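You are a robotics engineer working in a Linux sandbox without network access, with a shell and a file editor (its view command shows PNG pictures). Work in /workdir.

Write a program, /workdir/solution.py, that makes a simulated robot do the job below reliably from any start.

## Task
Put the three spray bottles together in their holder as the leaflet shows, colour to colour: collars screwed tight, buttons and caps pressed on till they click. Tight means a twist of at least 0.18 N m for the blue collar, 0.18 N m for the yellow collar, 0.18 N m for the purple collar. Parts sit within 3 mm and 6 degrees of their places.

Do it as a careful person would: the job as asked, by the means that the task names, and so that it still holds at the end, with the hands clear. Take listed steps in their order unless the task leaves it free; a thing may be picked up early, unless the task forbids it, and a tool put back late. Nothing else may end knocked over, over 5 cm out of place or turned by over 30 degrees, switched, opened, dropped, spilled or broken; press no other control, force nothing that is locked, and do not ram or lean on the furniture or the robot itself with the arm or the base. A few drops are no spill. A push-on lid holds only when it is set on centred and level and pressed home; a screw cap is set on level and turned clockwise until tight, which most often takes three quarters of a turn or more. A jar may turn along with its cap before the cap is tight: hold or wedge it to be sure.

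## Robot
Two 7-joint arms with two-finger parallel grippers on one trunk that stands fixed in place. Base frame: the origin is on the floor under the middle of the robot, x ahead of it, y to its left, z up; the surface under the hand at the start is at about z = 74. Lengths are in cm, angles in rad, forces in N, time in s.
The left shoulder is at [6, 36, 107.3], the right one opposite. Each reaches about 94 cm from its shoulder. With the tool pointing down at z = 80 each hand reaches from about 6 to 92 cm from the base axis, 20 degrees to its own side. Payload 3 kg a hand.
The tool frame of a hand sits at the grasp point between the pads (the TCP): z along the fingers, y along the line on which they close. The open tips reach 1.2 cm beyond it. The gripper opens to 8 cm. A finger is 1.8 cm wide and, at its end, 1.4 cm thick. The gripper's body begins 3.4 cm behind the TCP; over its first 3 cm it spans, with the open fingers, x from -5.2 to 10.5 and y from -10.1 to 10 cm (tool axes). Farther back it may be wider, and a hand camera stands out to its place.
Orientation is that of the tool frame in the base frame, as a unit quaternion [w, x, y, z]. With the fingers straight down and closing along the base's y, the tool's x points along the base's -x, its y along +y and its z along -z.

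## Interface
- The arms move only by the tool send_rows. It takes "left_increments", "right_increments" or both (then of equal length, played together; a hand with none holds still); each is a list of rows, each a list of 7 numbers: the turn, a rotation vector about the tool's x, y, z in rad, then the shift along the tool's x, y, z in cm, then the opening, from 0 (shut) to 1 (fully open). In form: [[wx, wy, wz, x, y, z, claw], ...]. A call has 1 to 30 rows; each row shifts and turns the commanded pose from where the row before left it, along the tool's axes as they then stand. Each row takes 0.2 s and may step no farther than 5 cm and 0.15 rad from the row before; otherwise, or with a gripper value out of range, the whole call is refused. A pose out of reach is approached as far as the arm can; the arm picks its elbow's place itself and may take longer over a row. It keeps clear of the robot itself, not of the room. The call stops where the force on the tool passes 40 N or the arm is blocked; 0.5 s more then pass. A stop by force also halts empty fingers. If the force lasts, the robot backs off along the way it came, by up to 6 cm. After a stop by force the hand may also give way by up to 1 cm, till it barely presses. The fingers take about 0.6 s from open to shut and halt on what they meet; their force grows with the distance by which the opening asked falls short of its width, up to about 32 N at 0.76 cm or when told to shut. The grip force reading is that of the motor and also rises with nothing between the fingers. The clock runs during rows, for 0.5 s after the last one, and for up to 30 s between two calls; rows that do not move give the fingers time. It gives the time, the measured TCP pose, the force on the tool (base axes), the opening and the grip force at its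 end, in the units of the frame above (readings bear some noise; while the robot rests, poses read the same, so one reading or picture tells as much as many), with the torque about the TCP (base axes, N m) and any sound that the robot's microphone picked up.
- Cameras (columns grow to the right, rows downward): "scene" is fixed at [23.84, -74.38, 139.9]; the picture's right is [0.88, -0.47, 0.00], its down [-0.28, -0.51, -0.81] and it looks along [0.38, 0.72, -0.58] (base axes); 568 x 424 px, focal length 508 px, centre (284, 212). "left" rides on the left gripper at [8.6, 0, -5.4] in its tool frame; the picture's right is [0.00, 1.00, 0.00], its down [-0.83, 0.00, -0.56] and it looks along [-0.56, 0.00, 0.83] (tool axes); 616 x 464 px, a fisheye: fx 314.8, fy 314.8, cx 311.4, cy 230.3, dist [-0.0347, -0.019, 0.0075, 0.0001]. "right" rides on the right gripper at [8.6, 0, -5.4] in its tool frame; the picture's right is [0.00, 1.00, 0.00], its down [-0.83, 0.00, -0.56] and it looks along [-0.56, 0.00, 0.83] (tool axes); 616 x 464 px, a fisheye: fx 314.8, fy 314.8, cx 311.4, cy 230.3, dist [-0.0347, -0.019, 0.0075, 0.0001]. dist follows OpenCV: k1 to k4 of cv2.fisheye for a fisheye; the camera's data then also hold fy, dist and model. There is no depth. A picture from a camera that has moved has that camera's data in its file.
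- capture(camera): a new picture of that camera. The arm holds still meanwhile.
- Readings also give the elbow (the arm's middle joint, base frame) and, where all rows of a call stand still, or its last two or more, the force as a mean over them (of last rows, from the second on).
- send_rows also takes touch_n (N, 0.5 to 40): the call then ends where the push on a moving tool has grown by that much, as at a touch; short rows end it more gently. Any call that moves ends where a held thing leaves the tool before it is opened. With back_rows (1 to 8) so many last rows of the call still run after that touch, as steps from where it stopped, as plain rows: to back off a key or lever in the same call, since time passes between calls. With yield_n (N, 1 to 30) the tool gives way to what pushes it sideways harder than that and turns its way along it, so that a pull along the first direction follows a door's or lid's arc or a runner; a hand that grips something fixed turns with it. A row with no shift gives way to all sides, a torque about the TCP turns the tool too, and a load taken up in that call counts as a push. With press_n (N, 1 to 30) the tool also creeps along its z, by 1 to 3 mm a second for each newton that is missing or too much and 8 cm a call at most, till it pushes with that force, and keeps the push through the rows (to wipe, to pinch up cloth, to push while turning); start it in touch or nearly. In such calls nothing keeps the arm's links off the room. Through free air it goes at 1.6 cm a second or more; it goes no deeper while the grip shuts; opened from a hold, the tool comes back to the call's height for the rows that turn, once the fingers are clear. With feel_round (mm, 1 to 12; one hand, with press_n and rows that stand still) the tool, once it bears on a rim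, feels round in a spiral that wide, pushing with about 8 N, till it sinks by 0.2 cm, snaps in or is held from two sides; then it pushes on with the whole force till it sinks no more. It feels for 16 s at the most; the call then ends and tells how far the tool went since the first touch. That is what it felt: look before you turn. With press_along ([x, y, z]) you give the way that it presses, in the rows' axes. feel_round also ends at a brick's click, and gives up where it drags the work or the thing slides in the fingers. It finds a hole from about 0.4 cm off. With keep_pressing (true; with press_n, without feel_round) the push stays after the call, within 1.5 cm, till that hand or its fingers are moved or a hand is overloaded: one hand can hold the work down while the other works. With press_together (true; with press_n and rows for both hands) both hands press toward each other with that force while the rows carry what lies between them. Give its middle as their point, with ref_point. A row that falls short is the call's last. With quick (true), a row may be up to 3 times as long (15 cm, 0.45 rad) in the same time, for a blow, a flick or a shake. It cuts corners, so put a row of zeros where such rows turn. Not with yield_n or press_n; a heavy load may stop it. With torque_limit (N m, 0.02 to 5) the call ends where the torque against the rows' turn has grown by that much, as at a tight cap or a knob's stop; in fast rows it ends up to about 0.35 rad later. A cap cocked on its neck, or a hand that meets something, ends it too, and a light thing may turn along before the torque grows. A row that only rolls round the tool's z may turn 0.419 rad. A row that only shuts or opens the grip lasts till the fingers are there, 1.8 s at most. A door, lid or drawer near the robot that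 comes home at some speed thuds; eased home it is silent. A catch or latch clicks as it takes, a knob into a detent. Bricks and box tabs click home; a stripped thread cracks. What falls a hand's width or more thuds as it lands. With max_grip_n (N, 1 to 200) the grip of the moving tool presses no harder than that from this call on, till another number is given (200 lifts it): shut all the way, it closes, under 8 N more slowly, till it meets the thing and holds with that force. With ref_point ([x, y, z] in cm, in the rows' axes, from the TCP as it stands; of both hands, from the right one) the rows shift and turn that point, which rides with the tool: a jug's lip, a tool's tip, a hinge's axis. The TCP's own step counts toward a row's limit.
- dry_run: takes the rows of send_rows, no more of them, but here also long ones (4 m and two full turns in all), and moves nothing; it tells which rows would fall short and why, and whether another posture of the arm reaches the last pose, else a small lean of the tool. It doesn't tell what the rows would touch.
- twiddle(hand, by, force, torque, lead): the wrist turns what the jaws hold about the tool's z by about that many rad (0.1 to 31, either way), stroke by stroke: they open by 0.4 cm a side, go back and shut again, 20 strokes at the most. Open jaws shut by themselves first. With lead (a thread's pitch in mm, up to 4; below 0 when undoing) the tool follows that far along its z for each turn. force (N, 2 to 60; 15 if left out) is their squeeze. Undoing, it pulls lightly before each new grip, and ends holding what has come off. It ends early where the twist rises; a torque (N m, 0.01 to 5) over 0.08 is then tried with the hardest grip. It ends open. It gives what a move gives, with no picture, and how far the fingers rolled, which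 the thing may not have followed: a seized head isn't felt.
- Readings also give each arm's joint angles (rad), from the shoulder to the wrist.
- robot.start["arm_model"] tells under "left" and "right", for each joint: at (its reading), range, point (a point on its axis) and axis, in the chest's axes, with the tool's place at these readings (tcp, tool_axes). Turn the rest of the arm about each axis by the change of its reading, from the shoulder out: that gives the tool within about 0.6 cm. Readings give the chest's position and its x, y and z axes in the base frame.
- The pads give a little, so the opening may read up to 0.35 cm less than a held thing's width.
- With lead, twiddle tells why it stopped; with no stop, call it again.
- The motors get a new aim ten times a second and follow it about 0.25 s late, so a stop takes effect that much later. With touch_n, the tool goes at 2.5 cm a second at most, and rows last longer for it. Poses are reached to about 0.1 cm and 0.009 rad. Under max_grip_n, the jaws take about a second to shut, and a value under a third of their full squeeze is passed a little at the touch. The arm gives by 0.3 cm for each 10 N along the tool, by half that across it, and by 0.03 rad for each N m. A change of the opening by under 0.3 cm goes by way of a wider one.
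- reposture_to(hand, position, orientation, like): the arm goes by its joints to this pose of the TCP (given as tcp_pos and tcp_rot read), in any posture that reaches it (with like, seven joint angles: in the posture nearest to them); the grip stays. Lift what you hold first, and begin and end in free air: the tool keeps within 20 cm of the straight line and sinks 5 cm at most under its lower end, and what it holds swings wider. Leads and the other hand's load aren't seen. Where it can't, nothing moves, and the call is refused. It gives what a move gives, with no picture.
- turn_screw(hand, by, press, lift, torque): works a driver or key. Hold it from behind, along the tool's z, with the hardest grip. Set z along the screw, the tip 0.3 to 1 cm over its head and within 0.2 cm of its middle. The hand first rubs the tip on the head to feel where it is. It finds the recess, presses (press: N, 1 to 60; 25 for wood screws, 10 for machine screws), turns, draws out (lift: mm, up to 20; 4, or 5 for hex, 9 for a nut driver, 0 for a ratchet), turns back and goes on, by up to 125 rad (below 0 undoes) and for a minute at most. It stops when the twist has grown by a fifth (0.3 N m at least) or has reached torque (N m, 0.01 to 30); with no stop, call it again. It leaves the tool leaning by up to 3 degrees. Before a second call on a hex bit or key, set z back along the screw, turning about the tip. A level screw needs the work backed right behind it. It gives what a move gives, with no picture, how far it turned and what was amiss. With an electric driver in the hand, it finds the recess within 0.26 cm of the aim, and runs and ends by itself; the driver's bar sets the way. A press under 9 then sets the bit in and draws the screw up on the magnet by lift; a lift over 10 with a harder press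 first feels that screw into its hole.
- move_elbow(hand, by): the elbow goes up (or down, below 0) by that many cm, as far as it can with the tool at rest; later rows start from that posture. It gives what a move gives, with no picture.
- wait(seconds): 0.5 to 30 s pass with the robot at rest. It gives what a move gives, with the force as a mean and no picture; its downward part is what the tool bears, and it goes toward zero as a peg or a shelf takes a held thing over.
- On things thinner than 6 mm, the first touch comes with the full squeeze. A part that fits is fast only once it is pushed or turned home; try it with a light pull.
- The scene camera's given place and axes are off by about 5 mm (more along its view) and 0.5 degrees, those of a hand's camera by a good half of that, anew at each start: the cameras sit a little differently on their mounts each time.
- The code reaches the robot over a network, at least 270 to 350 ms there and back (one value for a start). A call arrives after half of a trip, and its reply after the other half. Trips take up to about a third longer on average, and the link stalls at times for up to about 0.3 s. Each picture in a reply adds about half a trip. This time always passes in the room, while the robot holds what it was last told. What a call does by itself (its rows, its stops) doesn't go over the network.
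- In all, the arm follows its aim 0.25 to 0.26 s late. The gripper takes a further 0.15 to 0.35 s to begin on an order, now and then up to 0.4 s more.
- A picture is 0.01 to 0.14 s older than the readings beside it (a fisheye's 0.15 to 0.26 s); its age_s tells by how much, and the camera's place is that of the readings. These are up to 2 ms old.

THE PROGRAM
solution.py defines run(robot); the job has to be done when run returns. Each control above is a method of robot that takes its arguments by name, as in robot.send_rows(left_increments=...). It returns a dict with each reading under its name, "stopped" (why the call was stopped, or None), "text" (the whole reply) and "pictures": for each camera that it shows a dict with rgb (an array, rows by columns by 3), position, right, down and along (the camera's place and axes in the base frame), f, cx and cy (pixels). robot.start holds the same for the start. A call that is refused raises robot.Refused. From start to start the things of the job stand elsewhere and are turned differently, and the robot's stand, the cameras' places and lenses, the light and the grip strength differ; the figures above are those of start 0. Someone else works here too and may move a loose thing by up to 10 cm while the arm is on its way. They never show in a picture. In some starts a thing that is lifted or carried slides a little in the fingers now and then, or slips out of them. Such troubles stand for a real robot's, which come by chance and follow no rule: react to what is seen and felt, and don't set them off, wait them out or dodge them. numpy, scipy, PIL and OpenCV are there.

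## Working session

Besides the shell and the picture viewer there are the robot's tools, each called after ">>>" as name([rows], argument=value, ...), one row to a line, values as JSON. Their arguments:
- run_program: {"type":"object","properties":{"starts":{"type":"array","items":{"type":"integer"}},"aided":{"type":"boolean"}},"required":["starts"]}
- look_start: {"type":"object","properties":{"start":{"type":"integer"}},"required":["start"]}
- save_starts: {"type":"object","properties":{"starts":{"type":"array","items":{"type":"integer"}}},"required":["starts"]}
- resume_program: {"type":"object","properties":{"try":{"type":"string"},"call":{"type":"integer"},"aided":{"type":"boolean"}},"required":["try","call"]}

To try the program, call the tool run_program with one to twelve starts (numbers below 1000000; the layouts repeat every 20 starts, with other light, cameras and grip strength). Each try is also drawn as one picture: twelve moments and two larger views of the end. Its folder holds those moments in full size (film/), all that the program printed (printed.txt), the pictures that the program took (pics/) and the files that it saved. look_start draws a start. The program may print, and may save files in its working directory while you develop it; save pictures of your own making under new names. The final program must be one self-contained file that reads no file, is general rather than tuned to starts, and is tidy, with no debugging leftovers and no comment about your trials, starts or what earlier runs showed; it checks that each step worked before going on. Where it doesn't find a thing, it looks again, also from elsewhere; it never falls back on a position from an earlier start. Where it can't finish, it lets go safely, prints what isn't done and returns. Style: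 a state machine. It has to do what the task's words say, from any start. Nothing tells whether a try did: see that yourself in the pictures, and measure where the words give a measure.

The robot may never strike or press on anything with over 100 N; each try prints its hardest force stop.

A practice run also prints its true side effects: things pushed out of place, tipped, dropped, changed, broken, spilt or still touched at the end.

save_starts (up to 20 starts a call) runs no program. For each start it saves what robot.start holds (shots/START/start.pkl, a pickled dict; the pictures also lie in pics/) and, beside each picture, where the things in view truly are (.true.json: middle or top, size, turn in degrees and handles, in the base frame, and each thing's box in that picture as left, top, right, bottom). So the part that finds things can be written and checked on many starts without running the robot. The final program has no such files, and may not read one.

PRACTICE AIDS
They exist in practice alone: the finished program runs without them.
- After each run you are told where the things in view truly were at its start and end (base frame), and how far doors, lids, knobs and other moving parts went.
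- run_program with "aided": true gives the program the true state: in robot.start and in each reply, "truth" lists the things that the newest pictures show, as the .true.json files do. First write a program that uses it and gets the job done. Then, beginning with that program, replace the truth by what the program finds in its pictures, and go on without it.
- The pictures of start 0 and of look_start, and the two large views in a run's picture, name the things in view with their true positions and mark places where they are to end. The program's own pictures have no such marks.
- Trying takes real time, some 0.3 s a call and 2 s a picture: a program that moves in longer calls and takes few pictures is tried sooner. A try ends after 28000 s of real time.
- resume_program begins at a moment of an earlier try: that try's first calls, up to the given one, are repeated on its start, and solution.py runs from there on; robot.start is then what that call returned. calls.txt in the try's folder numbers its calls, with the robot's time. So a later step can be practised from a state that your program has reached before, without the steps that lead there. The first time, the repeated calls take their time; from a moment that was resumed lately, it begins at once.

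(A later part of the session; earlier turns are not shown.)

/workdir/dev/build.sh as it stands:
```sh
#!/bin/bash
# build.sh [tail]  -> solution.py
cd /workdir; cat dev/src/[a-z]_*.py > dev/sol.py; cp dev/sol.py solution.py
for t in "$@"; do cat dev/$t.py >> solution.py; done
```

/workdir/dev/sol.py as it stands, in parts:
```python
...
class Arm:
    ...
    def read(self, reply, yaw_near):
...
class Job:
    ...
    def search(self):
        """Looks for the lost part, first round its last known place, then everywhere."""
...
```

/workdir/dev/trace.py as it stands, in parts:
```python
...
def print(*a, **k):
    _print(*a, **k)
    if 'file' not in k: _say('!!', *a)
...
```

>>> run_program(starts=[321,322,324,327,329,330,333,334,335,337,338,359])

```text
start 321: the program ran to its end; ended at 942 s after 406 calls; force stops 0; side effects: none; picture: runs/046_start321/film.png
truly, at the start (base frame, cm): blue bottle middle [55.6, -8.8, 78.6], turned 0.0 degrees; spray pump middle [41.7, -34.7, 80.9], turned -72.0 degrees; yellow bottle middle [36.7, 4.8, 78.6], turned -111.0 degrees; spray pump middle [43.5, -39.9, 80.9], turned -72.0 degrees; purple bottle middle [49.2, 19.4, 78.6], turned -157.0 degrees; spray pump middle [45.2, -45.2, 80.9], turned -72.0 degrees; blue collar middle [56.2, 4.5, 75.1], turned 23.0 degrees; spray button middle [60.1, -35.5, 74.7], turned 35.0 degrees; blue cap middle [29.7, -31.0, 75.8], turned -148.0 degrees; yellow collar middle [37.5, 35.7, 75.1], turned -18.0 degrees; spray button middle [32.1, -24.8, 74.7], turned 11.0 degrees; yellow cap middle [31.4, -15.1, 75.8], turned -158.0 degrees; purple collar middle [41.0, 22.1, 75.1], turned 137.0 degrees; spray button middle [52.9, -23.5, 74.7], turned -12.0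 degrees; purple cap middle [27.5, 1.0, 75.8], turned 120.0 degrees; spray leaflet middle [73.4, -10.6, 87.3], turned -86.0 degrees
truly, at the end (base frame, cm): blue bottle middle [43.8, 1.5, 79.4], turned 89.0 degrees; spray pump middle [43.8, -15.5, 81.2], turned -50.0 degrees; yellow bottle middle [43.8, -7.0, 79.4], turned -91.0 degrees; spray pump middle [43.8, -7.1, 81.2], turned -37.0 degrees; purple bottle middle [43.8, -15.5, 79.4], turned 178.0 degrees; blue collar middle [43.8, 1.5, 83.9], turned 81.0 degrees; blue cap middle [43.8, 1.5, 86.4], turned -121.0 degrees; yellow collar middle [43.8, -7.0, 83.9], turned -79.0 degrees; spray button middle [43.8, -15.5, 86.6], turned -23.0 degrees; yellow cap middle [43.8, -7.0, 86.4], turned -158.0 degrees; purple collar middle [43.8, -15.5, 83.9], turned 90.0 degrees; spray button middle [43.8, -7.1, 86.6], turned 34.0 degrees; purple cap middle [43.8, -15.5, 86.4], turned 7.0 degrees; pump stand middle [43.4, -39.7, 78.8], turned -72.0 degrees; dryer arm middle [42.5, 60.4, 75.9], turned -90.0 degrees; dryer arm middle [37.7, 60.4, 75.9], turned -90.0 degrees
all three bottles are put together

start 322: the program ran to its end; ended at 990 s after 405 calls; force stops 0; side effects: none; picture: runs/046_start322/film.png
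truly, at the start (base frame, cm): blue bottle middle [56.2, -7.6, 78.6], turned -38.0 degrees; spray pump middle [49.6, -30.7, 80.9], turned -85.0 degrees; yellow bottle middle [53.0, 22.0, 78.6], turned -30.0 degrees; spray pump middle [50.1, -36.2, 80.9], turned -85.0 degrees; purple bottle middle [44.2, 37.8, 78.6], turned -112.0 degrees; spray pump middle [50.5, -41.7, 80.9], turned -85.0 degrees; blue collar middle [53.1, 4.5, 75.1], turned 175.0 degrees; spray button middle [37.3, -24.8, 74.7], turned 58.0 degrees; blue cap middle [37.0, -16.6, 75.8], turned -148.0 degrees; yellow collar middle [30.0, 5.3, 75.1], turned -20.0 degrees; spray button middle [30.8, -33.6, 74.7], turned -126.0 degrees; yellow cap middle [34.4, -39.9, 75.8], turned 168.0 degrees; purple collar middle [64.6, 20.9, 75.1], turned 128.0 degrees; spray button middle [53.2, -21.2, 74.7], turned -123.0 degrees; purple cap middle [35.1, -7.0, 75.8], turned 90.0 degrees; pump stand middle [50.1, -36.2, 78.8], turned -85.0 degrees
truly, at the end (base frame, cm): blue bottle middle [43.9, 1.4, 79.4], turned -90.0 degrees; yellow bottle middle [43.9, -7.0, 79.4], turned -90.0 degrees; spray pump middle [43.9, -7.0, 81.2], turned -60.0 degrees; purple bottle middle [43.8, -15.6, 79.4], turned 180.0 degrees; spray pump middle [43.8, -15.6, 81.2], turned -46.0 degrees; blue collar middle [43.9, 1.4, 83.9], turned -120.0 degrees; spray button middle [43.9, -7.0, 86.6], turned 71.0 degrees; blue cap middle [43.9, 1.4, 86.4], turned 177.0 degrees; yellow collar middle [43.9, -7.0, 83.9], turned -123.0 degrees; spray button middle [43.8, -15.6, 86.6], turned -129.0 degrees; yellow cap middle [43.9, -7.0, 86.4], turned -151.0 degrees; purple collar middle [43.8, -15.6, 83.9], turned 78.0 degrees; purple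 cap middle [43.8, -15.6, 86.4], turned 136.0 degrees; pump stand middle [50.1, -36.2, 78.8], turned -86.0 degrees
all three bottles are put together

start 324: the program ran to its end; ended at 1049 s after 436 calls; force stops 0; side effects: none; picture: runs/046_start324/film.png
truly, at the start (base frame, cm): blue bottle middle [55.8, 20.2, 78.6], turned -17.0 degrees; spray pump middle [70.0, -37.1, 80.9], turned -89.0 degrees; yellow bottle middle [60.0, 7.0, 78.6], turned -109.0 degrees; spray pump middle [70.1, -42.6, 80.9], turned -89.0 degrees; purple bottle middle [42.8, 28.5, 78.6], turned 20.0 degrees; spray pump middle [70.1, -48.1, 80.9], turned -89.0 degrees; blue collar middle [37.5, 15.2, 75.1], turned 61.0 degrees; spray button middle [60.9, -7.0, 74.7], turned 105.0 degrees; blue cap middle [41.8, -27.1, 75.8], turned 41.0 degrees; yellow collar middle [65.6, 33.4, 75.1], turned -139.0 degrees; spray button middle [36.5, -26.7, 74.7], turned -18.0 degrees; yellow cap middle [50.0, -41.9, 75.8], turned 0.0 degrees; purple collar middle [71.5, -2.8, 75.1], turned 30.0 degrees; spray button middle [38.5, -9.9, 74.7], turned 89.0 degrees; purple cap middle [50.6, -50.1, 75.8], turned 128.0 degrees; pump stand middle [70.1, -42.6, 78.8], turned -89.0 degrees
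truly, at the end (base frame, cm): blue bottle middle [53.8, -3.5, 79.4], turned 179.0 degrees; spray pump middle [53.9, -12.0, 81.2], turned -56.0 degrees; yellow bottle middle [53.8, -12.0, 79.4], turned 178.0 degrees; spray pump middle [53.8, -3.5, 81.2], turned -59.0 degrees; purple bottle middle [53.8, -20.5, 79.4], turned -1.0 degrees; spray pump middle [53.8, -20.5, 81.2], turned -59.0 degrees; blue collar middle [53.8, -3.5, 83.9], turned -53.0 degrees; spray button middle [53.8, -20.5, 86.6], turned -41.0 degrees; blue cap middle [53.8, -3.5, 86.4], turned 53.0 degrees; yellow collar middle [53.8, -12.0, 83.9], turned 168.0 degrees; spray button middle [53.9, -12.0, 86.6], turned -154.0 degrees; yellow cap middle [53.8, -12.0, 86.4], turned 33.0 degrees; purple collar middle [53.8, -20.5, 83.9], turned 12.0 degrees; spray button middle [53.8, -3.5, 86.6], turned 79.0 degrees; purple cap middle [53.8, -20.5, 86.4], turned -143.0 degrees; dryer arm middle [42.9, 55.4, 75.9], turned -90.0 degrees
carry: the blue bottle has slid too far in the fingers
all three bottles are put together

start 327: the program ran to its end; ended at 1021 s after 435 calls; force stops 0; side effects: none; picture: runs/046_start327/film.png
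truly, at the start (base frame, cm): blue bottle middle [58.4, 17.3, 78.6], turned -176.0 degrees; spray pump middle [61.0, -34.8, 80.9], turned -88.0 degrees; yellow bottle middle [47.2, 9.7, 78.6], turned 9.0 degrees; spray pump middle [61.1, -40.3, 80.9], turned -88.0 degrees; purple bottle middle [59.3, -8.3, 78.6], turned 172.0 degrees; spray pump middle [61.3, -45.8, 80.9], turned -88.0 degrees; blue collar middle [30.5, -16.0, 75.1], turned -163.0 degrees; spray button middle [53.4, -14.8, 74.7], turned 115.0 degrees; blue cap middle [32.7, -23.7, 75.8], turned -132.0 degrees; yellow collar middle [27.5, -7.6, 75.1], turned 80.0 degrees; spray button middle [38.4, -18.6, 74.7], turned 124.0 degrees; yellow cap middle [44.6, -31.7, 75.8], turned 162.0 degrees; purple collar middle [33.1, 1.8, 75.1], turned 13.0 degrees; spray button middle [68.0, -47.7, 74.7], turned -81.0 degrees; purple cap middle [39.6, -44.4, 75.8], turned 151.0 degrees; pump stand middle [61.1, -40.3, 78.8], turned -88.0 degrees
truly, at the end (base frame, cm): blue bottle middle [43.9, -3.6, 79.4], turned 90.0 degrees; spray pump middle [43.9, -12.0, 81.2], turned -59.0 degrees; yellow bottle middle [43.8, -12.0, 79.4], turned -2.0 degrees; spray pump middle [43.8, -3.5, 81.2], turned -42.0 degrees; purple bottle middle [43.8, -20.5, 79.4], turned 179.0 degrees; blue collar middle [43.9, -3.6, 83.9], turned -175.0 degrees; spray button middle [43.9, -12.0, 86.6], turned -135.0 degrees; blue cap middle [43.9, -3.6, 86.4], turned -109.0 degrees; yellow collar middle [43.8, -12.0, 83.9], turned 155.0 degrees; spray button middle [43.8, -3.5, 86.6], turned 66.0 degrees; yellow cap middle [43.8, -12.0, 86.4], turned 162.0 degrees; purple collar middle [43.8, -20.5, 83.9], turned -1.0 degrees;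 purple cap middle [43.8, -20.5, 86.4], turned -177.0 degrees; blue sock peg middle [51.4, 49.1, 78.8], turned -90.0 degrees; dryer arm middle [42.5, 55.5, 75.9], turned -90.0 degrees; dryer arm middle [37.7, 55.5, 75.9], turned -90.0 degrees
all three bottles are put together

start 329: the program ran to its end; ended at 936 s after 387 calls; force stops 0; side effects: none; picture: runs/046_start329/film.png
truly, at the start (base frame, cm): blue bottle middle [56.4, 19.5, 78.6], turned 143.0 degrees; spray pump middle [52.6, -23.8, 80.9], turned -65.0 degrees; yellow bottle middle [36.9, 16.7, 78.6], turned 42.0 degrees; spray pump middle [54.9, -28.8, 80.9], turned -65.0 degrees; purple bottle middle [64.0, 32.3, 78.6], turned 170.0 degrees; spray pump middle [57.2, -33.8, 80.9], turned -65.0 degrees; blue collar middle [55.4, 46.7, 75.1], turned 14.0 degrees; spray button middle [34.4, 7.4, 74.7], turned -167.0 degrees; blue cap middle [40.3, -27.9, 75.8], turned -169.0 degrees; yellow collar middle [39.9, 27.4, 75.1], turned 0.0 degrees; spray button middle [28.3, 7.4, 74.7], turned -16.0 degrees; yellow cap middle [35.2, -6.8, 75.8], turned -118.0 degrees; purple collar middle [47.7, 26.2, 75.1], turned 26.0 degrees; spray button middle [28.3, -10.9, 74.7], turned -175.0 degrees; purple cap middle [33.5, -15.8, 75.8], turned -38.0 degrees; pump stand middle [54.9, -28.8, 78.8], turned -65.0 degrees
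truly, at the end (base frame, cm): blue bottle middle [43.8, 11.5, 79.4], turned 89.0 degrees; spray pump middle [43.8, 11.5, 81.2], turned -34.0 degrees; yellow bottle middle [43.7, 3.0, 79.4], turned 0.0 degrees; spray pump middle [43.7, 3.0, 81.2], turned -33.0 degrees; purple bottle middle [43.9, -5.5, 79.4], turned 180.0 degrees; spray pump middle [43.8, -5.6, 81.2], turned -37.0 degrees; blue collar middle [43.8, 11.5, 83.9], turned -40.0 degrees; spray button middle [43.8, 11.5, 86.6], turned 170.0 degrees; blue cap middle [43.8, 11.5, 86.4], turned -127.0 degrees; yellow collar middle [43.7, 3.0, 83.9], turned -35.0 degrees; spray button middle [43.7, 3.0, 86.6], turned -104.0 degrees; yellow cap middle [43.7, 3.0, 86.4], turned -61.0 degrees; purple collar middle [43.9, -5.5, 83.9], turned -12.0 degrees; spray button middle [43.8, -5.6, 86.6], turned 61.0 degrees; purple cap middle [43.9, -5.5, 86.4], turned -38.0 degrees; blue sock peg middle [51.4, 64.1, 78.8], turned -90.0 degrees
all three bottles are put together

start 330: the program ran to its end; ended at 1021 s after 432 calls; force stops 0; side effects: none; picture: runs/046_start330/film.png
truly, at the start (base frame, cm): blue bottle middle [57.7, 22.5, 78.6], turned 95.0 degrees; spray pump middle [57.6, -27.3, 80.9], turned -87.0 degrees; yellow bottle middle [66.3, 33.9, 78.6], turned 79.0 degrees; spray pump middle [57.9, -32.8, 80.9], turned -87.0 degrees; purple bottle middle [45.2, 47.4, 78.6], turned -13.0 degrees; spray pump middle [58.2, -38.3, 80.9], turned -87.0 degrees; blue collar middle [32.3, 9.6, 75.1], turned -7.0 degrees; spray button middle [34.8, -11.2, 74.7], turned 85.0 degrees; blue cap middle [43.5, -2.4, 75.8], turned -24.0 degrees; yellow collar middle [42.7,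 23.2, 75.1], turned 105.0 degrees; spray button middle [60.2, -12.7, 74.7], turned -80.0 degrees; yellow cap middle [44.0, -19.4, 75.8], turned 112.0 degrees; purple collar middle [48.5, 34.9, 75.1], turned 162.0 degrees; spray button middle [56.8, -17.0, 74.7], turned -146.0 degrees; purple cap middle [67.1, -35.7, 75.8], turned -139.0 degrees; blue sock peg middle [56.4, 59.1, 78.8], turned -90.0 degrees
truly, at the end (base frame, cm): blue bottle middle [48.9, 6.4, 79.4], turned 0.0 degrees; yellow bottle middle [48.8, -2.0, 79.4], turned -1.0 degrees; spray pump middle [48.8, -10.5, 81.2], turned -31.0 degrees; purple bottle middle [48.8, -10.5, 79.4], turned 0.0 degrees; spray pump middle [48.9, -2.0, 81.2], turned -49.0 degrees; blue collar middle [48.9, 6.4, 83.9], turned -125.0 degrees; blue cap middle [48.9, 6.4, 86.4], turned 41.0 degrees; yellow collar middle [48.8, -2.0, 83.9], turned 66.0 degrees; spray button middle [48.9, -2.0, 86.6], turned -153.0 degrees; yellow cap middle [48.8, -2.0, 86.4], turned 124.0 degrees; purple collar middle [48.8, -10.5, 83.9], turned 115.0 degrees; spray button middle [48.8, -10.5, 86.6], turned -145.0 degrees; purple cap middle [48.8, -10.5, 86.4], turned 83.0 degrees; pump stand middle [57.9, -32.5, 78.8], turned -87.0 degrees
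park: the blue cap has left the fingers
carry: the pump has left the fingers
all three bottles are put together

start 333: the program ran to its end; ended at 975 s after 428 calls; force stops 0; side effects: none; picture: runs/046_start333/film.png
truly, at the start (base frame, cm): blue bottle middle [58.6, 36.7, 78.6], turned 85.0 degrees; spray pump middle [66.2, -28.1, 80.9], turned -70.0 degrees; yellow bottle middle [82.0, 16.1, 78.6], turned -49.0 degrees; spray pump middle [68.0, -33.3, 80.9], turned -70.0 degrees; purple bottle middle [60.6, 25.4, 78.6], turned -2.0 degrees; spray pump middle [69.9, -38.5, 80.9], turned -70.0 degrees; blue collar middle [40.2, 15.5, 75.1], turned -95.0 degrees; spray button middle [43.1, -33.0, 74.7], turned 16.0 degrees; blue cap middle [36.5, -21.3, 75.8], turned -40.0 degrees; yellow collar middle [45.2, 0.3, 75.1], turned 172.0 degrees; spray button middle [43.5, -38.4, 74.7], turned 105.0 degrees; yellow cap middle [56.5, -38.2, 75.8], turned 103.0 degrees; purple collar middle [67.1, 4.3, 75.1], turned 102.0 degrees; spray button middle [47.9, -12.1, 74.7], turned -93.0 degrees; purple cap middle [46.8, 7.4, 75.8], turned 41.0 degrees; pump stand middle [68.0, -33.3, 78.8], turned -70.0 degrees
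truly, at the end (base frame, cm): blue bottle middle [53.8, 1.5, 79.4], turned -1.0 degrees; spray pump middle [53.9, -15.5, 81.2], turned -56.0 degrees; yellow bottle middle [53.8, -7.0, 79.4], turned -91.0 degrees; purple bottle middle [53.8, -15.5, 79.4], turned -2.0 degrees; spray pump middle [53.8, -7.0, 81.2], turned -47.0 degrees; blue collar middle [53.8, 1.5, 83.9], turned 172.0 degrees; blue cap middle [53.8, 1.5, 86.4], turned -163.0 degrees; yellow collar middle [53.8, -7.0, 83.9], turned 167.0 degrees; spray button middle [53.8, -7.0, 86.6], turned 141.0 degrees; yellow cap middle [53.8, -7.0, 86.4], turned 128.0 degrees; purple collar middle [53.8, -15.5, 83.9], turned 76.0 degrees; spray button middle [53.9, -15.5, 86.6], turned -138.0 degrees; purple cap middle [53.8, -15.5, 86.4], turned 108.0 degrees; peg stand middle [63.8, 61.0, 77.4], turned -90.0 degrees; pump stand middle [68.0, -33.3, 78.8], turned -70.0 degrees
all three bottles are put together

start 334: the program ran to its end; ended at 970 s after 411 calls; force stops 0; side effects: none; picture: runs/046_start334/film.png
truly, at the start (base frame, cm): blue bottle middle [47.6, 25.8, 78.6], turned 138.0 degrees; spray pump middle [60.1, -19.1, 80.9], turned -109.0 degrees; yellow bottle middle [28.7, 11.4, 78.6], turned -128.0 degrees; spray pump middle [58.3, -24.3, 80.9], turned -109.0 degrees; purple bottle middle [51.2, 5.1, 78.6], turned -114.0 degrees; spray pump middle [56.5, -29.5, 80.9], turned -109.0 degrees; blue collar middle [62.7, 4.3, 75.1], turned -161.0 degrees; spray button middle [59.2, -9.9, 74.7], turned 135.0 degrees; blue cap middle [34.8, -25.4, 75.8], turned -44.0 degrees; yellow collar middle [33.2, 32.2, 75.1], turned 2.0 degrees; spray button middle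 [33.2, -11.3, 74.7], turned -13.0 degrees; yellow cap middle [27.6, -25.4, 75.8], turned 29.0 degrees; purple collar middle [35.1, -3.4, 75.1], turned 62.0 degrees; spray button middle [35.0, -16.5, 74.7], turned 4.0 degrees; purple cap middle [53.3, -4.0, 75.8], turned -161.0 degrees; pump stand middle [58.3, -24.3, 78.8], turned -109.0 degrees
truly, at the end (base frame, cm): blue bottle middle [43.7, 11.4, 79.4], turned 90.0 degrees; spray pump middle [43.7, 11.4, 81.2], turned -79.0 degrees; yellow bottle middle [43.8, 3.0, 79.4], turned 178.0 degrees; spray pump middle [43.9, -5.5, 81.2], turned -82.0 degrees; purple bottle middle [43.8, -5.5, 79.4], turned -91.0 degrees; blue collar middle [43.7, 11.4, 83.9], turned -142.0 degrees; spray button middle [43.9, -5.5, 86.6], turned 133.0 degrees; blue cap middle [43.7, 11.4, 86.4], turned -10.0 degrees; yellow collar middle [43.8, 3.0, 83.9], turned -45.0 degrees; spray button middle [43.7, 11.4, 86.6], turned 22.0 degrees; yellow cap middle [43.8, 3.0, 86.4], turned 41.0 degrees; purple collar middle [43.8, -5.5, 83.9], turned 2.0 degrees; spray button middle [43.8, 3.0, 86.6], turned 16.0 degrees; purple cap middle [43.8, -5.5, 86.4], turned 108.0 degrees; pump stand middle [58.3, -24.3, 78.8], turned -109.0 degrees
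all three bottles are put together

start 335: the program ran to its end; ended at 945 s after 397 calls; force stops 0; side effects: none; picture: runs/046_start335/film.png
truly, at the start (base frame, cm): blue bottle middle [47.5, 18.2, 78.6], turned -134.0 degrees; spray pump middle [64.4, -40.3, 80.9], turned -84.0 degrees; yellow bottle middle [72.6, -7.8, 78.6], turned 78.0 degrees; spray pump middle [65.0, -45.7, 80.9], turned -84.0 degrees; purple bottle middle [53.4, 7.0, 78.6], turned -163.0 degrees; spray pump middle [65.6, -51.2, 80.9], turned -84.0 degrees; blue collar middle [48.2, -5.9, 75.1], turned -104.0 degrees; spray button middle [53.0, 0.0, 74.7], turned 94.0 degrees; blue cap middle [54.7, -54.3, 75.8], turned -36.0 degrees; yellow collar middle [73.0, 5.4, 75.1], turned 61.0 degrees; spray button middle [49.7, -16.1, 74.7], turned 102.0 degrees; yellow cap middle [48.8, -33.7, 75.8], turned 83.0 degrees; purple collar middle [61.5, 20.3, 75.1], turned 12.0 degrees; spray button middle [74.4, -21.1, 74.7], turned 65.0 degrees; purple cap middle [50.3, -28.1, 75.8], turned -93.0 degrees; pump stand middle [65.0, -45.7, 78.8], turned -84.0 degrees
truly, at the end (base frame, cm): blue bottle middle [58.8, -3.5, 79.4], turned 179.0 degrees; yellow bottle middle [58.8, -12.0, 79.4], turned 90.0 degrees; spray pump middle [58.8, -12.0, 81.2], turned -53.0 degrees; purple bottle middle [58.8, -20.5, 79.4], turned 179.0 degrees; spray pump middle [58.9, -20.5, 81.2], turned -56.0 degrees; blue collar middle [58.8, -3.5, 83.9], turned -93.0 degrees; blue cap middle [58.8, -3.5, 86.4], turned 2.0 degrees; yellow collar middle [58.8, -12.0, 83.9], turned 36.0 degrees; spray button middle [58.8, -12.0, 86.6], turned 115.0 degrees; yellow cap middle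 [58.8, -12.0, 86.4], turned 85.0 degrees; purple collar middle [58.8, -20.5, 83.9], turned -32.0 degrees; spray button middle [58.9, -3.5, 86.6], turned 80.0 degrees; purple cap middle [58.8, -20.5, 86.4], turned -82.0 degrees; dryer arm middle [47.9, 55.4, 75.9], turned -90.0 degrees; dryer arm middle [52.7, 55.4, 75.9], turned -90.0 degrees; arm rest middle [50.3, 55.0, 75.2], turned -90.0 degrees
all three bottles are put together

start 337: the program ran to its end; ended at 932 s after 403 calls; force stops 0; side effects: none; picture: runs/046_start337/film.png
truly, at the start (base frame, cm): blue bottle middle [58.9, 23.9, 78.6], turned 39.0 degrees; spray pump middle [70.0, -25.7, 80.9], turned -91.0 degrees; yellow bottle middle [66.6, 14.6, 78.6], turned -104.0 degrees; spray pump middle [69.9, -31.2, 80.9], turned -91.0 degrees; purple bottle middle [66.8, 22.8, 78.6], turned 126.0 degrees; spray pump middle [69.8, -36.7, 80.9], turned -91.0 degrees; blue collar middle [65.2, -6.2, 75.1], turned -151.0 degrees; spray button middle [72.1, -15.6, 74.7], turned -165.0 degrees; blue cap middle [72.1, -6.9, 75.8], turned 84.0 degrees; yellow collar middle [53.0, -2.1, 75.1], turned 67.0 degrees; spray button middle [48.5, -14.5, 74.7], turned 112.0 degrees; yellow cap middle [54.4, -31.9, 75.8], turned -21.0 degrees; purple collar middle [78.4, 35.8, 75.1], turned 52.0 degrees; spray button middle [43.0, -12.1, 74.7], turned 131.0 degrees; purple cap middle [64.8, -17.0, 75.8], turned 23.0 degrees; pump stand middle [69.9, -31.2, 78.8], turned -91.0 degrees
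truly, at the end (base frame, cm): blue bottle middle [58.8, 6.5, 79.4], turned -1.0 degrees; yellow bottle middle [58.8, -2.0, 79.4], turned 179.0 degrees; spray pump middle [58.9, 6.4, 81.2], turned -54.0 degrees; purple bottle middle [58.8, -10.5, 79.4], turned 90.0 degrees; spray pump middle [58.8, -2.0, 81.2], turned -68.0 degrees; blue collar middle [58.8, 6.5, 83.9], turned -110.0 degrees; spray button middle [58.9, -10.5, 86.6], turned -72.0 degrees; blue cap middle [58.8, 6.5, 86.4], turned 97.0 degrees; yellow collar middle [58.8, -2.0, 83.9], turned 6.0 degrees; spray button middle [58.9, 6.4, 86.6], turned 90.0 degrees; yellow cap middle [58.8, -2.0, 86.4], turned 3.0 degrees; purple collar middle [58.8, -10.5, 83.9], turned -4.0 degrees; spray button middle [58.8, -2.0, 86.6], turned -128.0 degrees; purple cap middle [58.8, -10.5, 86.4], turned -22.0 degrees; peg stand middle [68.8, 66.0, 77.4], turned -90.0 degrees; pump stand middle [69.9, -31.2, 78.8], turned -91.0 degrees
all three bottles are put together

start 338: the program ran to its end; ended at 999 s after 409 calls; force stops 0; side effects: none; picture: runs/046_start338/film.png
truly, at the start (base frame, cm): blue bottle middle [55.2, 51.9, 78.6], turned -138.0 degrees; spray pump middle [53.1, -18.2, 80.9], turned -85.0 degrees; yellow bottle middle [56.9, 44.4, 78.6], turned 126.0 degrees; spray pump middle [53.6, -23.6, 80.9], turned -85.0 degrees; purple bottle middle [64.4, 24.0, 78.6], turned -97.0 degrees; spray pump middle [54.0, -29.1, 80.9], turned -85.0 degrees; blue collar middle [69.3, 7.0, 75.1], turned -24.0 degrees; spray button middle [64.1, -14.2, 74.7], turned -67.0 degrees; blue cap middle [40.3, -29.5, 75.8], turned -39.0 degrees; yellow collar middle [37.9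, 30.8, 75.1], turned 130.0 degrees; spray button middle [49.0, -37.8, 74.7], turned -133.0 degrees; yellow cap middle [60.3, -2.3, 75.8], turned 126.0 degrees; purple collar middle [48.4, 19.7, 75.1], turned 48.0 degrees; spray button middle [70.2, 0.7, 74.7], turned 138.0 degrees; purple cap middle [39.0, -19.9, 75.8], turned 60.0 degrees; pump stand middle [53.6, -23.6, 78.8], turned -85.0 degrees
truly, at the end (base frame, cm): blue bottle middle [53.9, 11.4, 79.4], turned -90.0 degrees; spray pump middle [53.8, 11.4, 81.2], turned -67.0 degrees; yellow bottle middle [53.9, 3.0, 79.4], turned 90.0 degrees; spray pump middle [53.8, -5.5, 81.2], turned -67.0 degrees; purple bottle middle [53.8, -5.5, 79.4], turned 179.0 degrees; spray pump middle [53.8, 2.9, 81.2], turned -51.0 degrees; blue collar middle [53.9, 11.4, 83.9], turned -35.0 degrees; blue cap middle [53.9, 11.4, 86.4], turned -32.0 degrees; yellow collar middle [53.9, 3.0, 83.9], turned -99.0 degrees; spray button middle [53.8, -5.5, 86.6], turned -2.0 degrees; yellow cap middle [53.9, 3.0, 86.4], turned -8.0 degrees; purple collar middle [53.8, -5.5, 83.9], turned 13.0 degrees; spray button middle [53.8, 11.4, 86.6], turned 130.0 degrees; purple cap middle [53.8, -5.5, 86.4], turned -35.0 degrees; blue sock peg middle [61.4, 64.1, 78.8], turned -90.0 degrees; dryer arm middle [42.9, 70.4, 75.9], turned -90.0 degrees
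approach: the button is not where it was seen
all three bottles are put together

start 359: the program ran to its end; ended at 1092 s after 450 calls; force stops 0; side effects: none; picture: runs/046_start359/film.png
truly, at the start (base frame, cm): blue bottle middle [50.0, -2.5, 78.6], turned -94.0 degrees; spray pump middle [54.7, -16.5, 80.9], turned -73.0 degrees; yellow bottle middle [33.2, -3.1, 78.6], turned -138.0 degrees; spray pump middle [56.3, -21.7, 80.9], turned -73.0 degrees; purple bottle middle [41.0, 39.4, 78.6], turned 82.0 degrees; spray pump middle [57.9, -27.0, 80.9], turned -73.0 degrees; blue collar middle [55.4, 4.3, 75.1], turned -118.0 degrees; spray button middle [31.5, -35.6, 74.7], turned 166.0 degrees; blue cap middle [35.8, -12.7, 75.8], turned 158.0 degrees; yellow collar middle [35.7, 25.7, 75.1], turned 162.0 degrees; spray button middle [35.7, -34.5, 74.7], turned 54.0 degrees; yellow cap middle [37.9, 5.2, 75.8], turned 1.0 degrees; purple collar middle [31.8, 5.7, 75.1], turned -11.0 degrees; spray button middle [49.6, -9.2, 74.7], turned 49.0 degrees; purple cap middle [45.1, -24.8, 75.8], turned -140.0 degrees; pump stand middle [56.3, -21.7, 78.8], turned -73.0 degrees
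truly, at the end (base frame, cm): blue bottle middle [43.8, 6.5, 79.4], turned 179.0 degrees; yellow bottle middle [43.8, -2.0, 79.4], turned 179.0 degrees; spray pump middle [43.9, -10.6, 81.2], turned -58.0 degrees; purple bottle middle [43.9, -10.6, 79.4], turned 90.0 degrees; spray pump middle [43.8, -2.0, 81.2], turned -46.0 degrees; blue collar middle [43.8, 6.5, 83.9], turned 149.0 degrees; spray button middle [43.9, -10.6, 86.6], turned -153.0 degrees; blue cap middle [43.8, 6.5, 86.4], turned 124.0 degrees; yellow collar middle [43.8, -2.0, 83.9], turned 126.0 degrees; spray button middle [43.8, -2.0, 86.6], turned 100.0 degrees; yellow cap middle [43.8, -2.0, 86.4], turned 47.0 degrees; purple collar middle [43.9, -10.6, 83.9], turned -46.0 degrees; purple cap middle [43.9, -10.6, 86.4], turned -124.0 degrees; peg stand middle [53.8, 66.0, 77.4], turned -90.0 degrees; pump stand middle [56.3, -21.7, 78.8], turned -73.0 degrees
grasp: the button was not between the fingers
all three bottles are put together
```

```bash
cd /workdir; python - <<'E'
import re,glob,numpy as np
res=[]
for f in sorted(glob.glob('runs/04[3-6]_*/trace.txt')):
    L=open(f).read().split('\n')
    for i,l in enumerate(L):
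        if l.startswith('   twiddle') and 'stopped' in l:
            mz=[]
            for m in L[i+1:i+40]:
                if ' n=3 ' in m and float(re.search(r' w=([\d.]+)',m)[1])<3.6: mz.append(float(re.search(r'mz=(-?[\d.]+)',m)[1]))
                elif mz: break
            if mz: res.append((f.split('/')[1],len(mz),max(mz),mz[-3:]))
print(len(res)); res.sort(key=lambda r:r[2]); print(res[:6]); print(res[-3:]); print(np.percentile([r[2] for r in res],[0,10,50,90,100]))
import collections
print(collections.Counter(re.sub(r'.*stopped: ','',l) for f in glob.glob('runs/04[3-6]_*/trace.txt') for l in open(f) if l.startswith('   twiddle') and 'stopped' in l))
print(sum('crack' in open(f).read() for f in glob.glob('runs/04[3-6]_*/trace.txt')))
E
```

```text
90
[('046_start333', 10, 0.24, [0.24, 0.23, 0.23]), ('043_start316', 5, 0.26, [0.02, 0.24, 0.26]), ('046_start321', 7, 0.26, [0.2, 0.24, 0.26]), ('043_start311', 8, 0.27, [0.21, 0.27, 0.27]), ('043_start339', 4, 0.27, [0.01, 0.24, 0.27]), ('046_start333', 4, 0.27, [0.04, 0.27, 0.27])]
[('043_start308', 5, 0.46, [0.0, 0.26, 0.46]), ('045_start6', 4, 0.46, [0.01, 0.24, 0.46]), ('046_start335', 3, 0.49, [0.02, 0.13, 0.49])]
[0.24  0.28  0.31  0.391 0.49 ]
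Counter({'the twist at the wrist rose to the torque asked for\n': 90})
0
```

View /workdir/runs/046_start330/film.png

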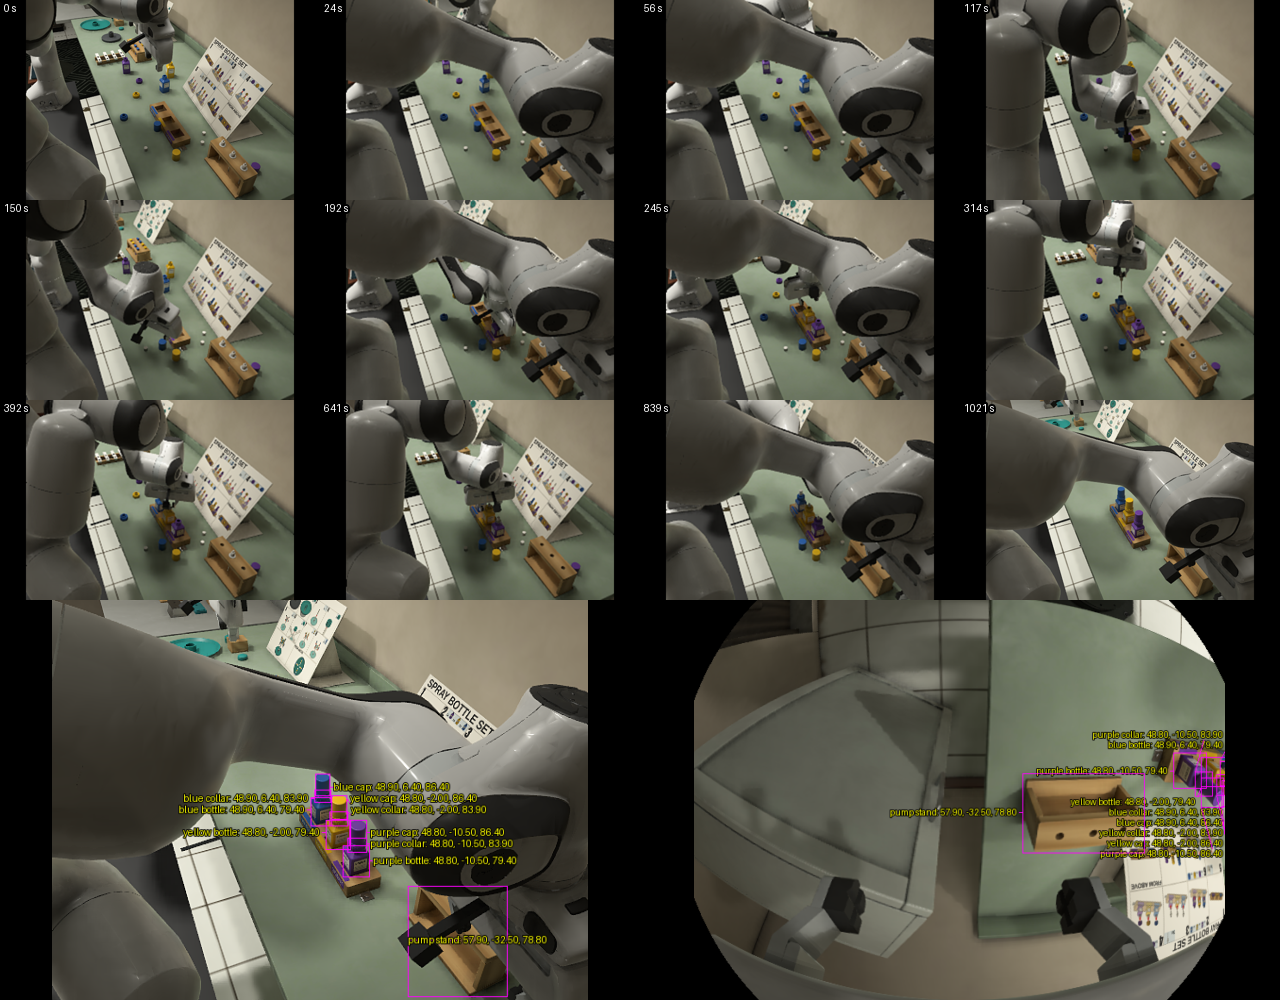

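```bash
cd /workdir; cp -r dev/src dev/src_v10; dev/build.sh; cmp solution.py dev/sol.py && python -m py_compile solution.py && echo ok; grep -nE "open\(|pickle|truth|debug|TODO|import os|\.save|imwrite|start [0-9]" solution.py; grep -nE "^\s*#|  # " solution.py | grep -v -- "-----"; grep -n "print(" solution.py; sed -n '/^def calibrate/,/^def find_stand/p' solution.py | tail -62; md5sum solution.py
```

```text
ok
130:    tiers: tuple        # stacked cylinders: radius, bottom, top
131:    rims: tuple         # circles that show as edges: radius, height
132:    width: float        # between the fingers
133:    grip: float         # height of the grasp point
134:    seat: float         # height above the pocket's floor when it is home
135:    entry: float        # how much higher it is when it first reaches round or into what takes it
136:    snug: float         # how much higher it is when the fit gets close
137:    thread: float = 0.0  # how much higher it rests before it is screwed down
139:    holds: tuple = ()   # where a long part can be taken when it lies: along it, and up, from the grasp point
967:STRIDE, CARRYING_STRIDE, TURN_STRIDE = 4.0, 1.5, 0.13      # per row
1007:        self.clicked = False    # whether a click has been heard since this was last reset
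1180:        self.loose = []                                     # parts that are not home yet
1181:        self.strays = []                                    # what looks like a part but can't be grasped
1182:        self.stacks = {colour: [] for colour in COLOURS}    # parts in the pockets, lowest first
1183:        self.doubt = np.zeros(WORKSPACE.shape[:2])          # cells that may hold something else
1184:        self.foreign = np.zeros(WORKSPACE.shape[:2], bool)  # cells on and round things of other jobs
1185:        self.front = 0.0                                    # x of the table's front edge
1186:        self.stand_shift = np.zeros(3)                      # how far the hand has moved the stand
1352:STAND_SHIFT = 3.8       # how far from its place the pumps' stand may be left
1364:    spare: float = 0.0      # for a part that is taken askew: the further opening that it needs,
1365:    shut_on: Part = None    # and roughly where it is once the fingers have shut
1366:    slid_to: Pose = None    # if the grasp is on the stand instead, which is in the part's way: where it leads
1427:        self.failed = []        # plans that have failed
1661:STEEP, SLANTING = (0.3, 0.1, 0.5, -0.15), (-0.15, 0.1, 0.35, 0.6)     # pitches to look from
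1664:EMPTY = 0.14            # the fingers hold nothing if they are closer than this
1665:PATIENCE = 14           # setbacks allowed in one step
1673:        self.arm = None         # the arm that is away from its home pose
1680:        self.plan = Plan(None)  # how the part at hand is picked up
1681:        self.held = None        # the part between the fingers, in the tool frame
1682:        self.grip = 0.0         # the opening at which it is held
1683:        self.lost = None        # a part to look for, at its last known place
1684:        self.missed = []        # parts that were not there when the hand came for them
1685:        self.parking = None     # the pose in which the held part is to be set down
1703:    # ---- moving about
1781:    # ---- getting to know the table
1881:    # ---- choosing what to do
1919:    # ---- picking up and setting down
2001:    # ---- putting home
2093:                    arm.press(6)    # the bottle must stand on the pocket's floor when it is let go
2177:    # ---- when things go wrong, and the end
1699:                print(f"{state.name.lower()}: {setback}")
1749:            print(f"look: {setback}")
1796:            print("the holder was not found")
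1914:        print(f"there is no room to grasp the {seat}")
2199:    print("not done: " + "; ".join(undone) if undone else "all three bottles are put together")
                                     slope[:, :2], np.cross(points - holder.pos, slope)[:, 2:]]))
        slopes, misses = np.vstack(slopes), np.concatenate(misses)
        step = robust_step(slopes, misses, drift, leeway)
        drift += step
        camera.correction = drift[:6].copy()
        holder, = moved([holder], np.r_[step[6:8], 0, 0, 0, step[8]])
    return holder, float(np.mean(np.abs(misses - slopes @ step) < 1.0))


# ---------------------------------------------------------------- finding things by colour

FOUND = 0.6
CELL = 0.5
WORKSPACE = lattice(np.arange(15, 105, CELL), np.arange(-70, 70, CELL), [0.0])[:, :, 0]


def cells_under(points):
    cells = np.rint((points[..., :2] - WORKSPACE[0, 0, :2]) / CELL).astype(int)
    return tuple(cells.clip(0, np.array(WORKSPACE.shape[:2]) - 1).T)


def share(views, points, label, blockers=()):
    """For each point, the share of the pictures that see it in which it has the label's colour."""
    shown = np.array([view.shows(points, label) for view in views])
    some, shares = shown.any(0), np.zeros(points.shape[:-1])
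    seen = np.array([view.sees(points[some], blockers) for view in views])
    shares[some] = (seen & shown[:, some]).sum(0) / np.maximum(seen.sum(0), 1)
    return shares


def best_pattern(maps, anchors, angles):
    """The pose at which patterns of points best match their maps of the workspace.

    maps pairs each map with its pattern; the weakest match counts. Returns x, y, angle, score.
    """
    best = (0.0, 0.0, 0.0, 0.0)
    places = WORKSPACE[anchors][:, :2]
    for angle in angles if len(places) else ():
        scores = []
        for image, pattern in maps:
            points = places[:, None] + np.array(pattern, float) @ spun(angle)[:2, :2].T
            cells = np.moveaxis((points - WORKSPACE[0, 0, :2]) / CELL, -1, 0)
            scores.append(ndimage.map_coordinates(image, cells, order=1).mean(1))
        scores = np.prod(scores, axis=0) ** (1 / len(maps))
        if scores.max() > best[3]:
            best = (*places[scores.argmax()], angle, scores.max())
    return best


def find_holder(views):
    top = WORKSPACE + (TABLE + Holder.HEIGHT) * UP
    strip = np.mean(Holder.STRIP[:2])
    maps = [(share(views, top, colour), [(0, y + along) for along in spread(2.6, 0.65)])
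            for colour, y in Holder.SPACING.items()]
    wood = [(x - strip, y) for x in (-1.5, 0, 1.5, 3) for y in (-12, -5.5, -4.2, -3, 3, 4.2, 5.5, 12)]
    maps.append((share(views, top, "wood"), wood))
    x, y, angle, score = best_pattern(maps, maps[1][0] > 0.3, spread(math.pi, 0.035))
    pos = np.array([x, y, TABLE + Holder.HEIGHT]) - spun(angle) @ [strip, 0, 0]
    return Holder(pos, spun(angle)) if score > 0.4 else None


def find_stand(views, count):
dee18de0debdcd1783ce0f47061fd076  solution.py
```

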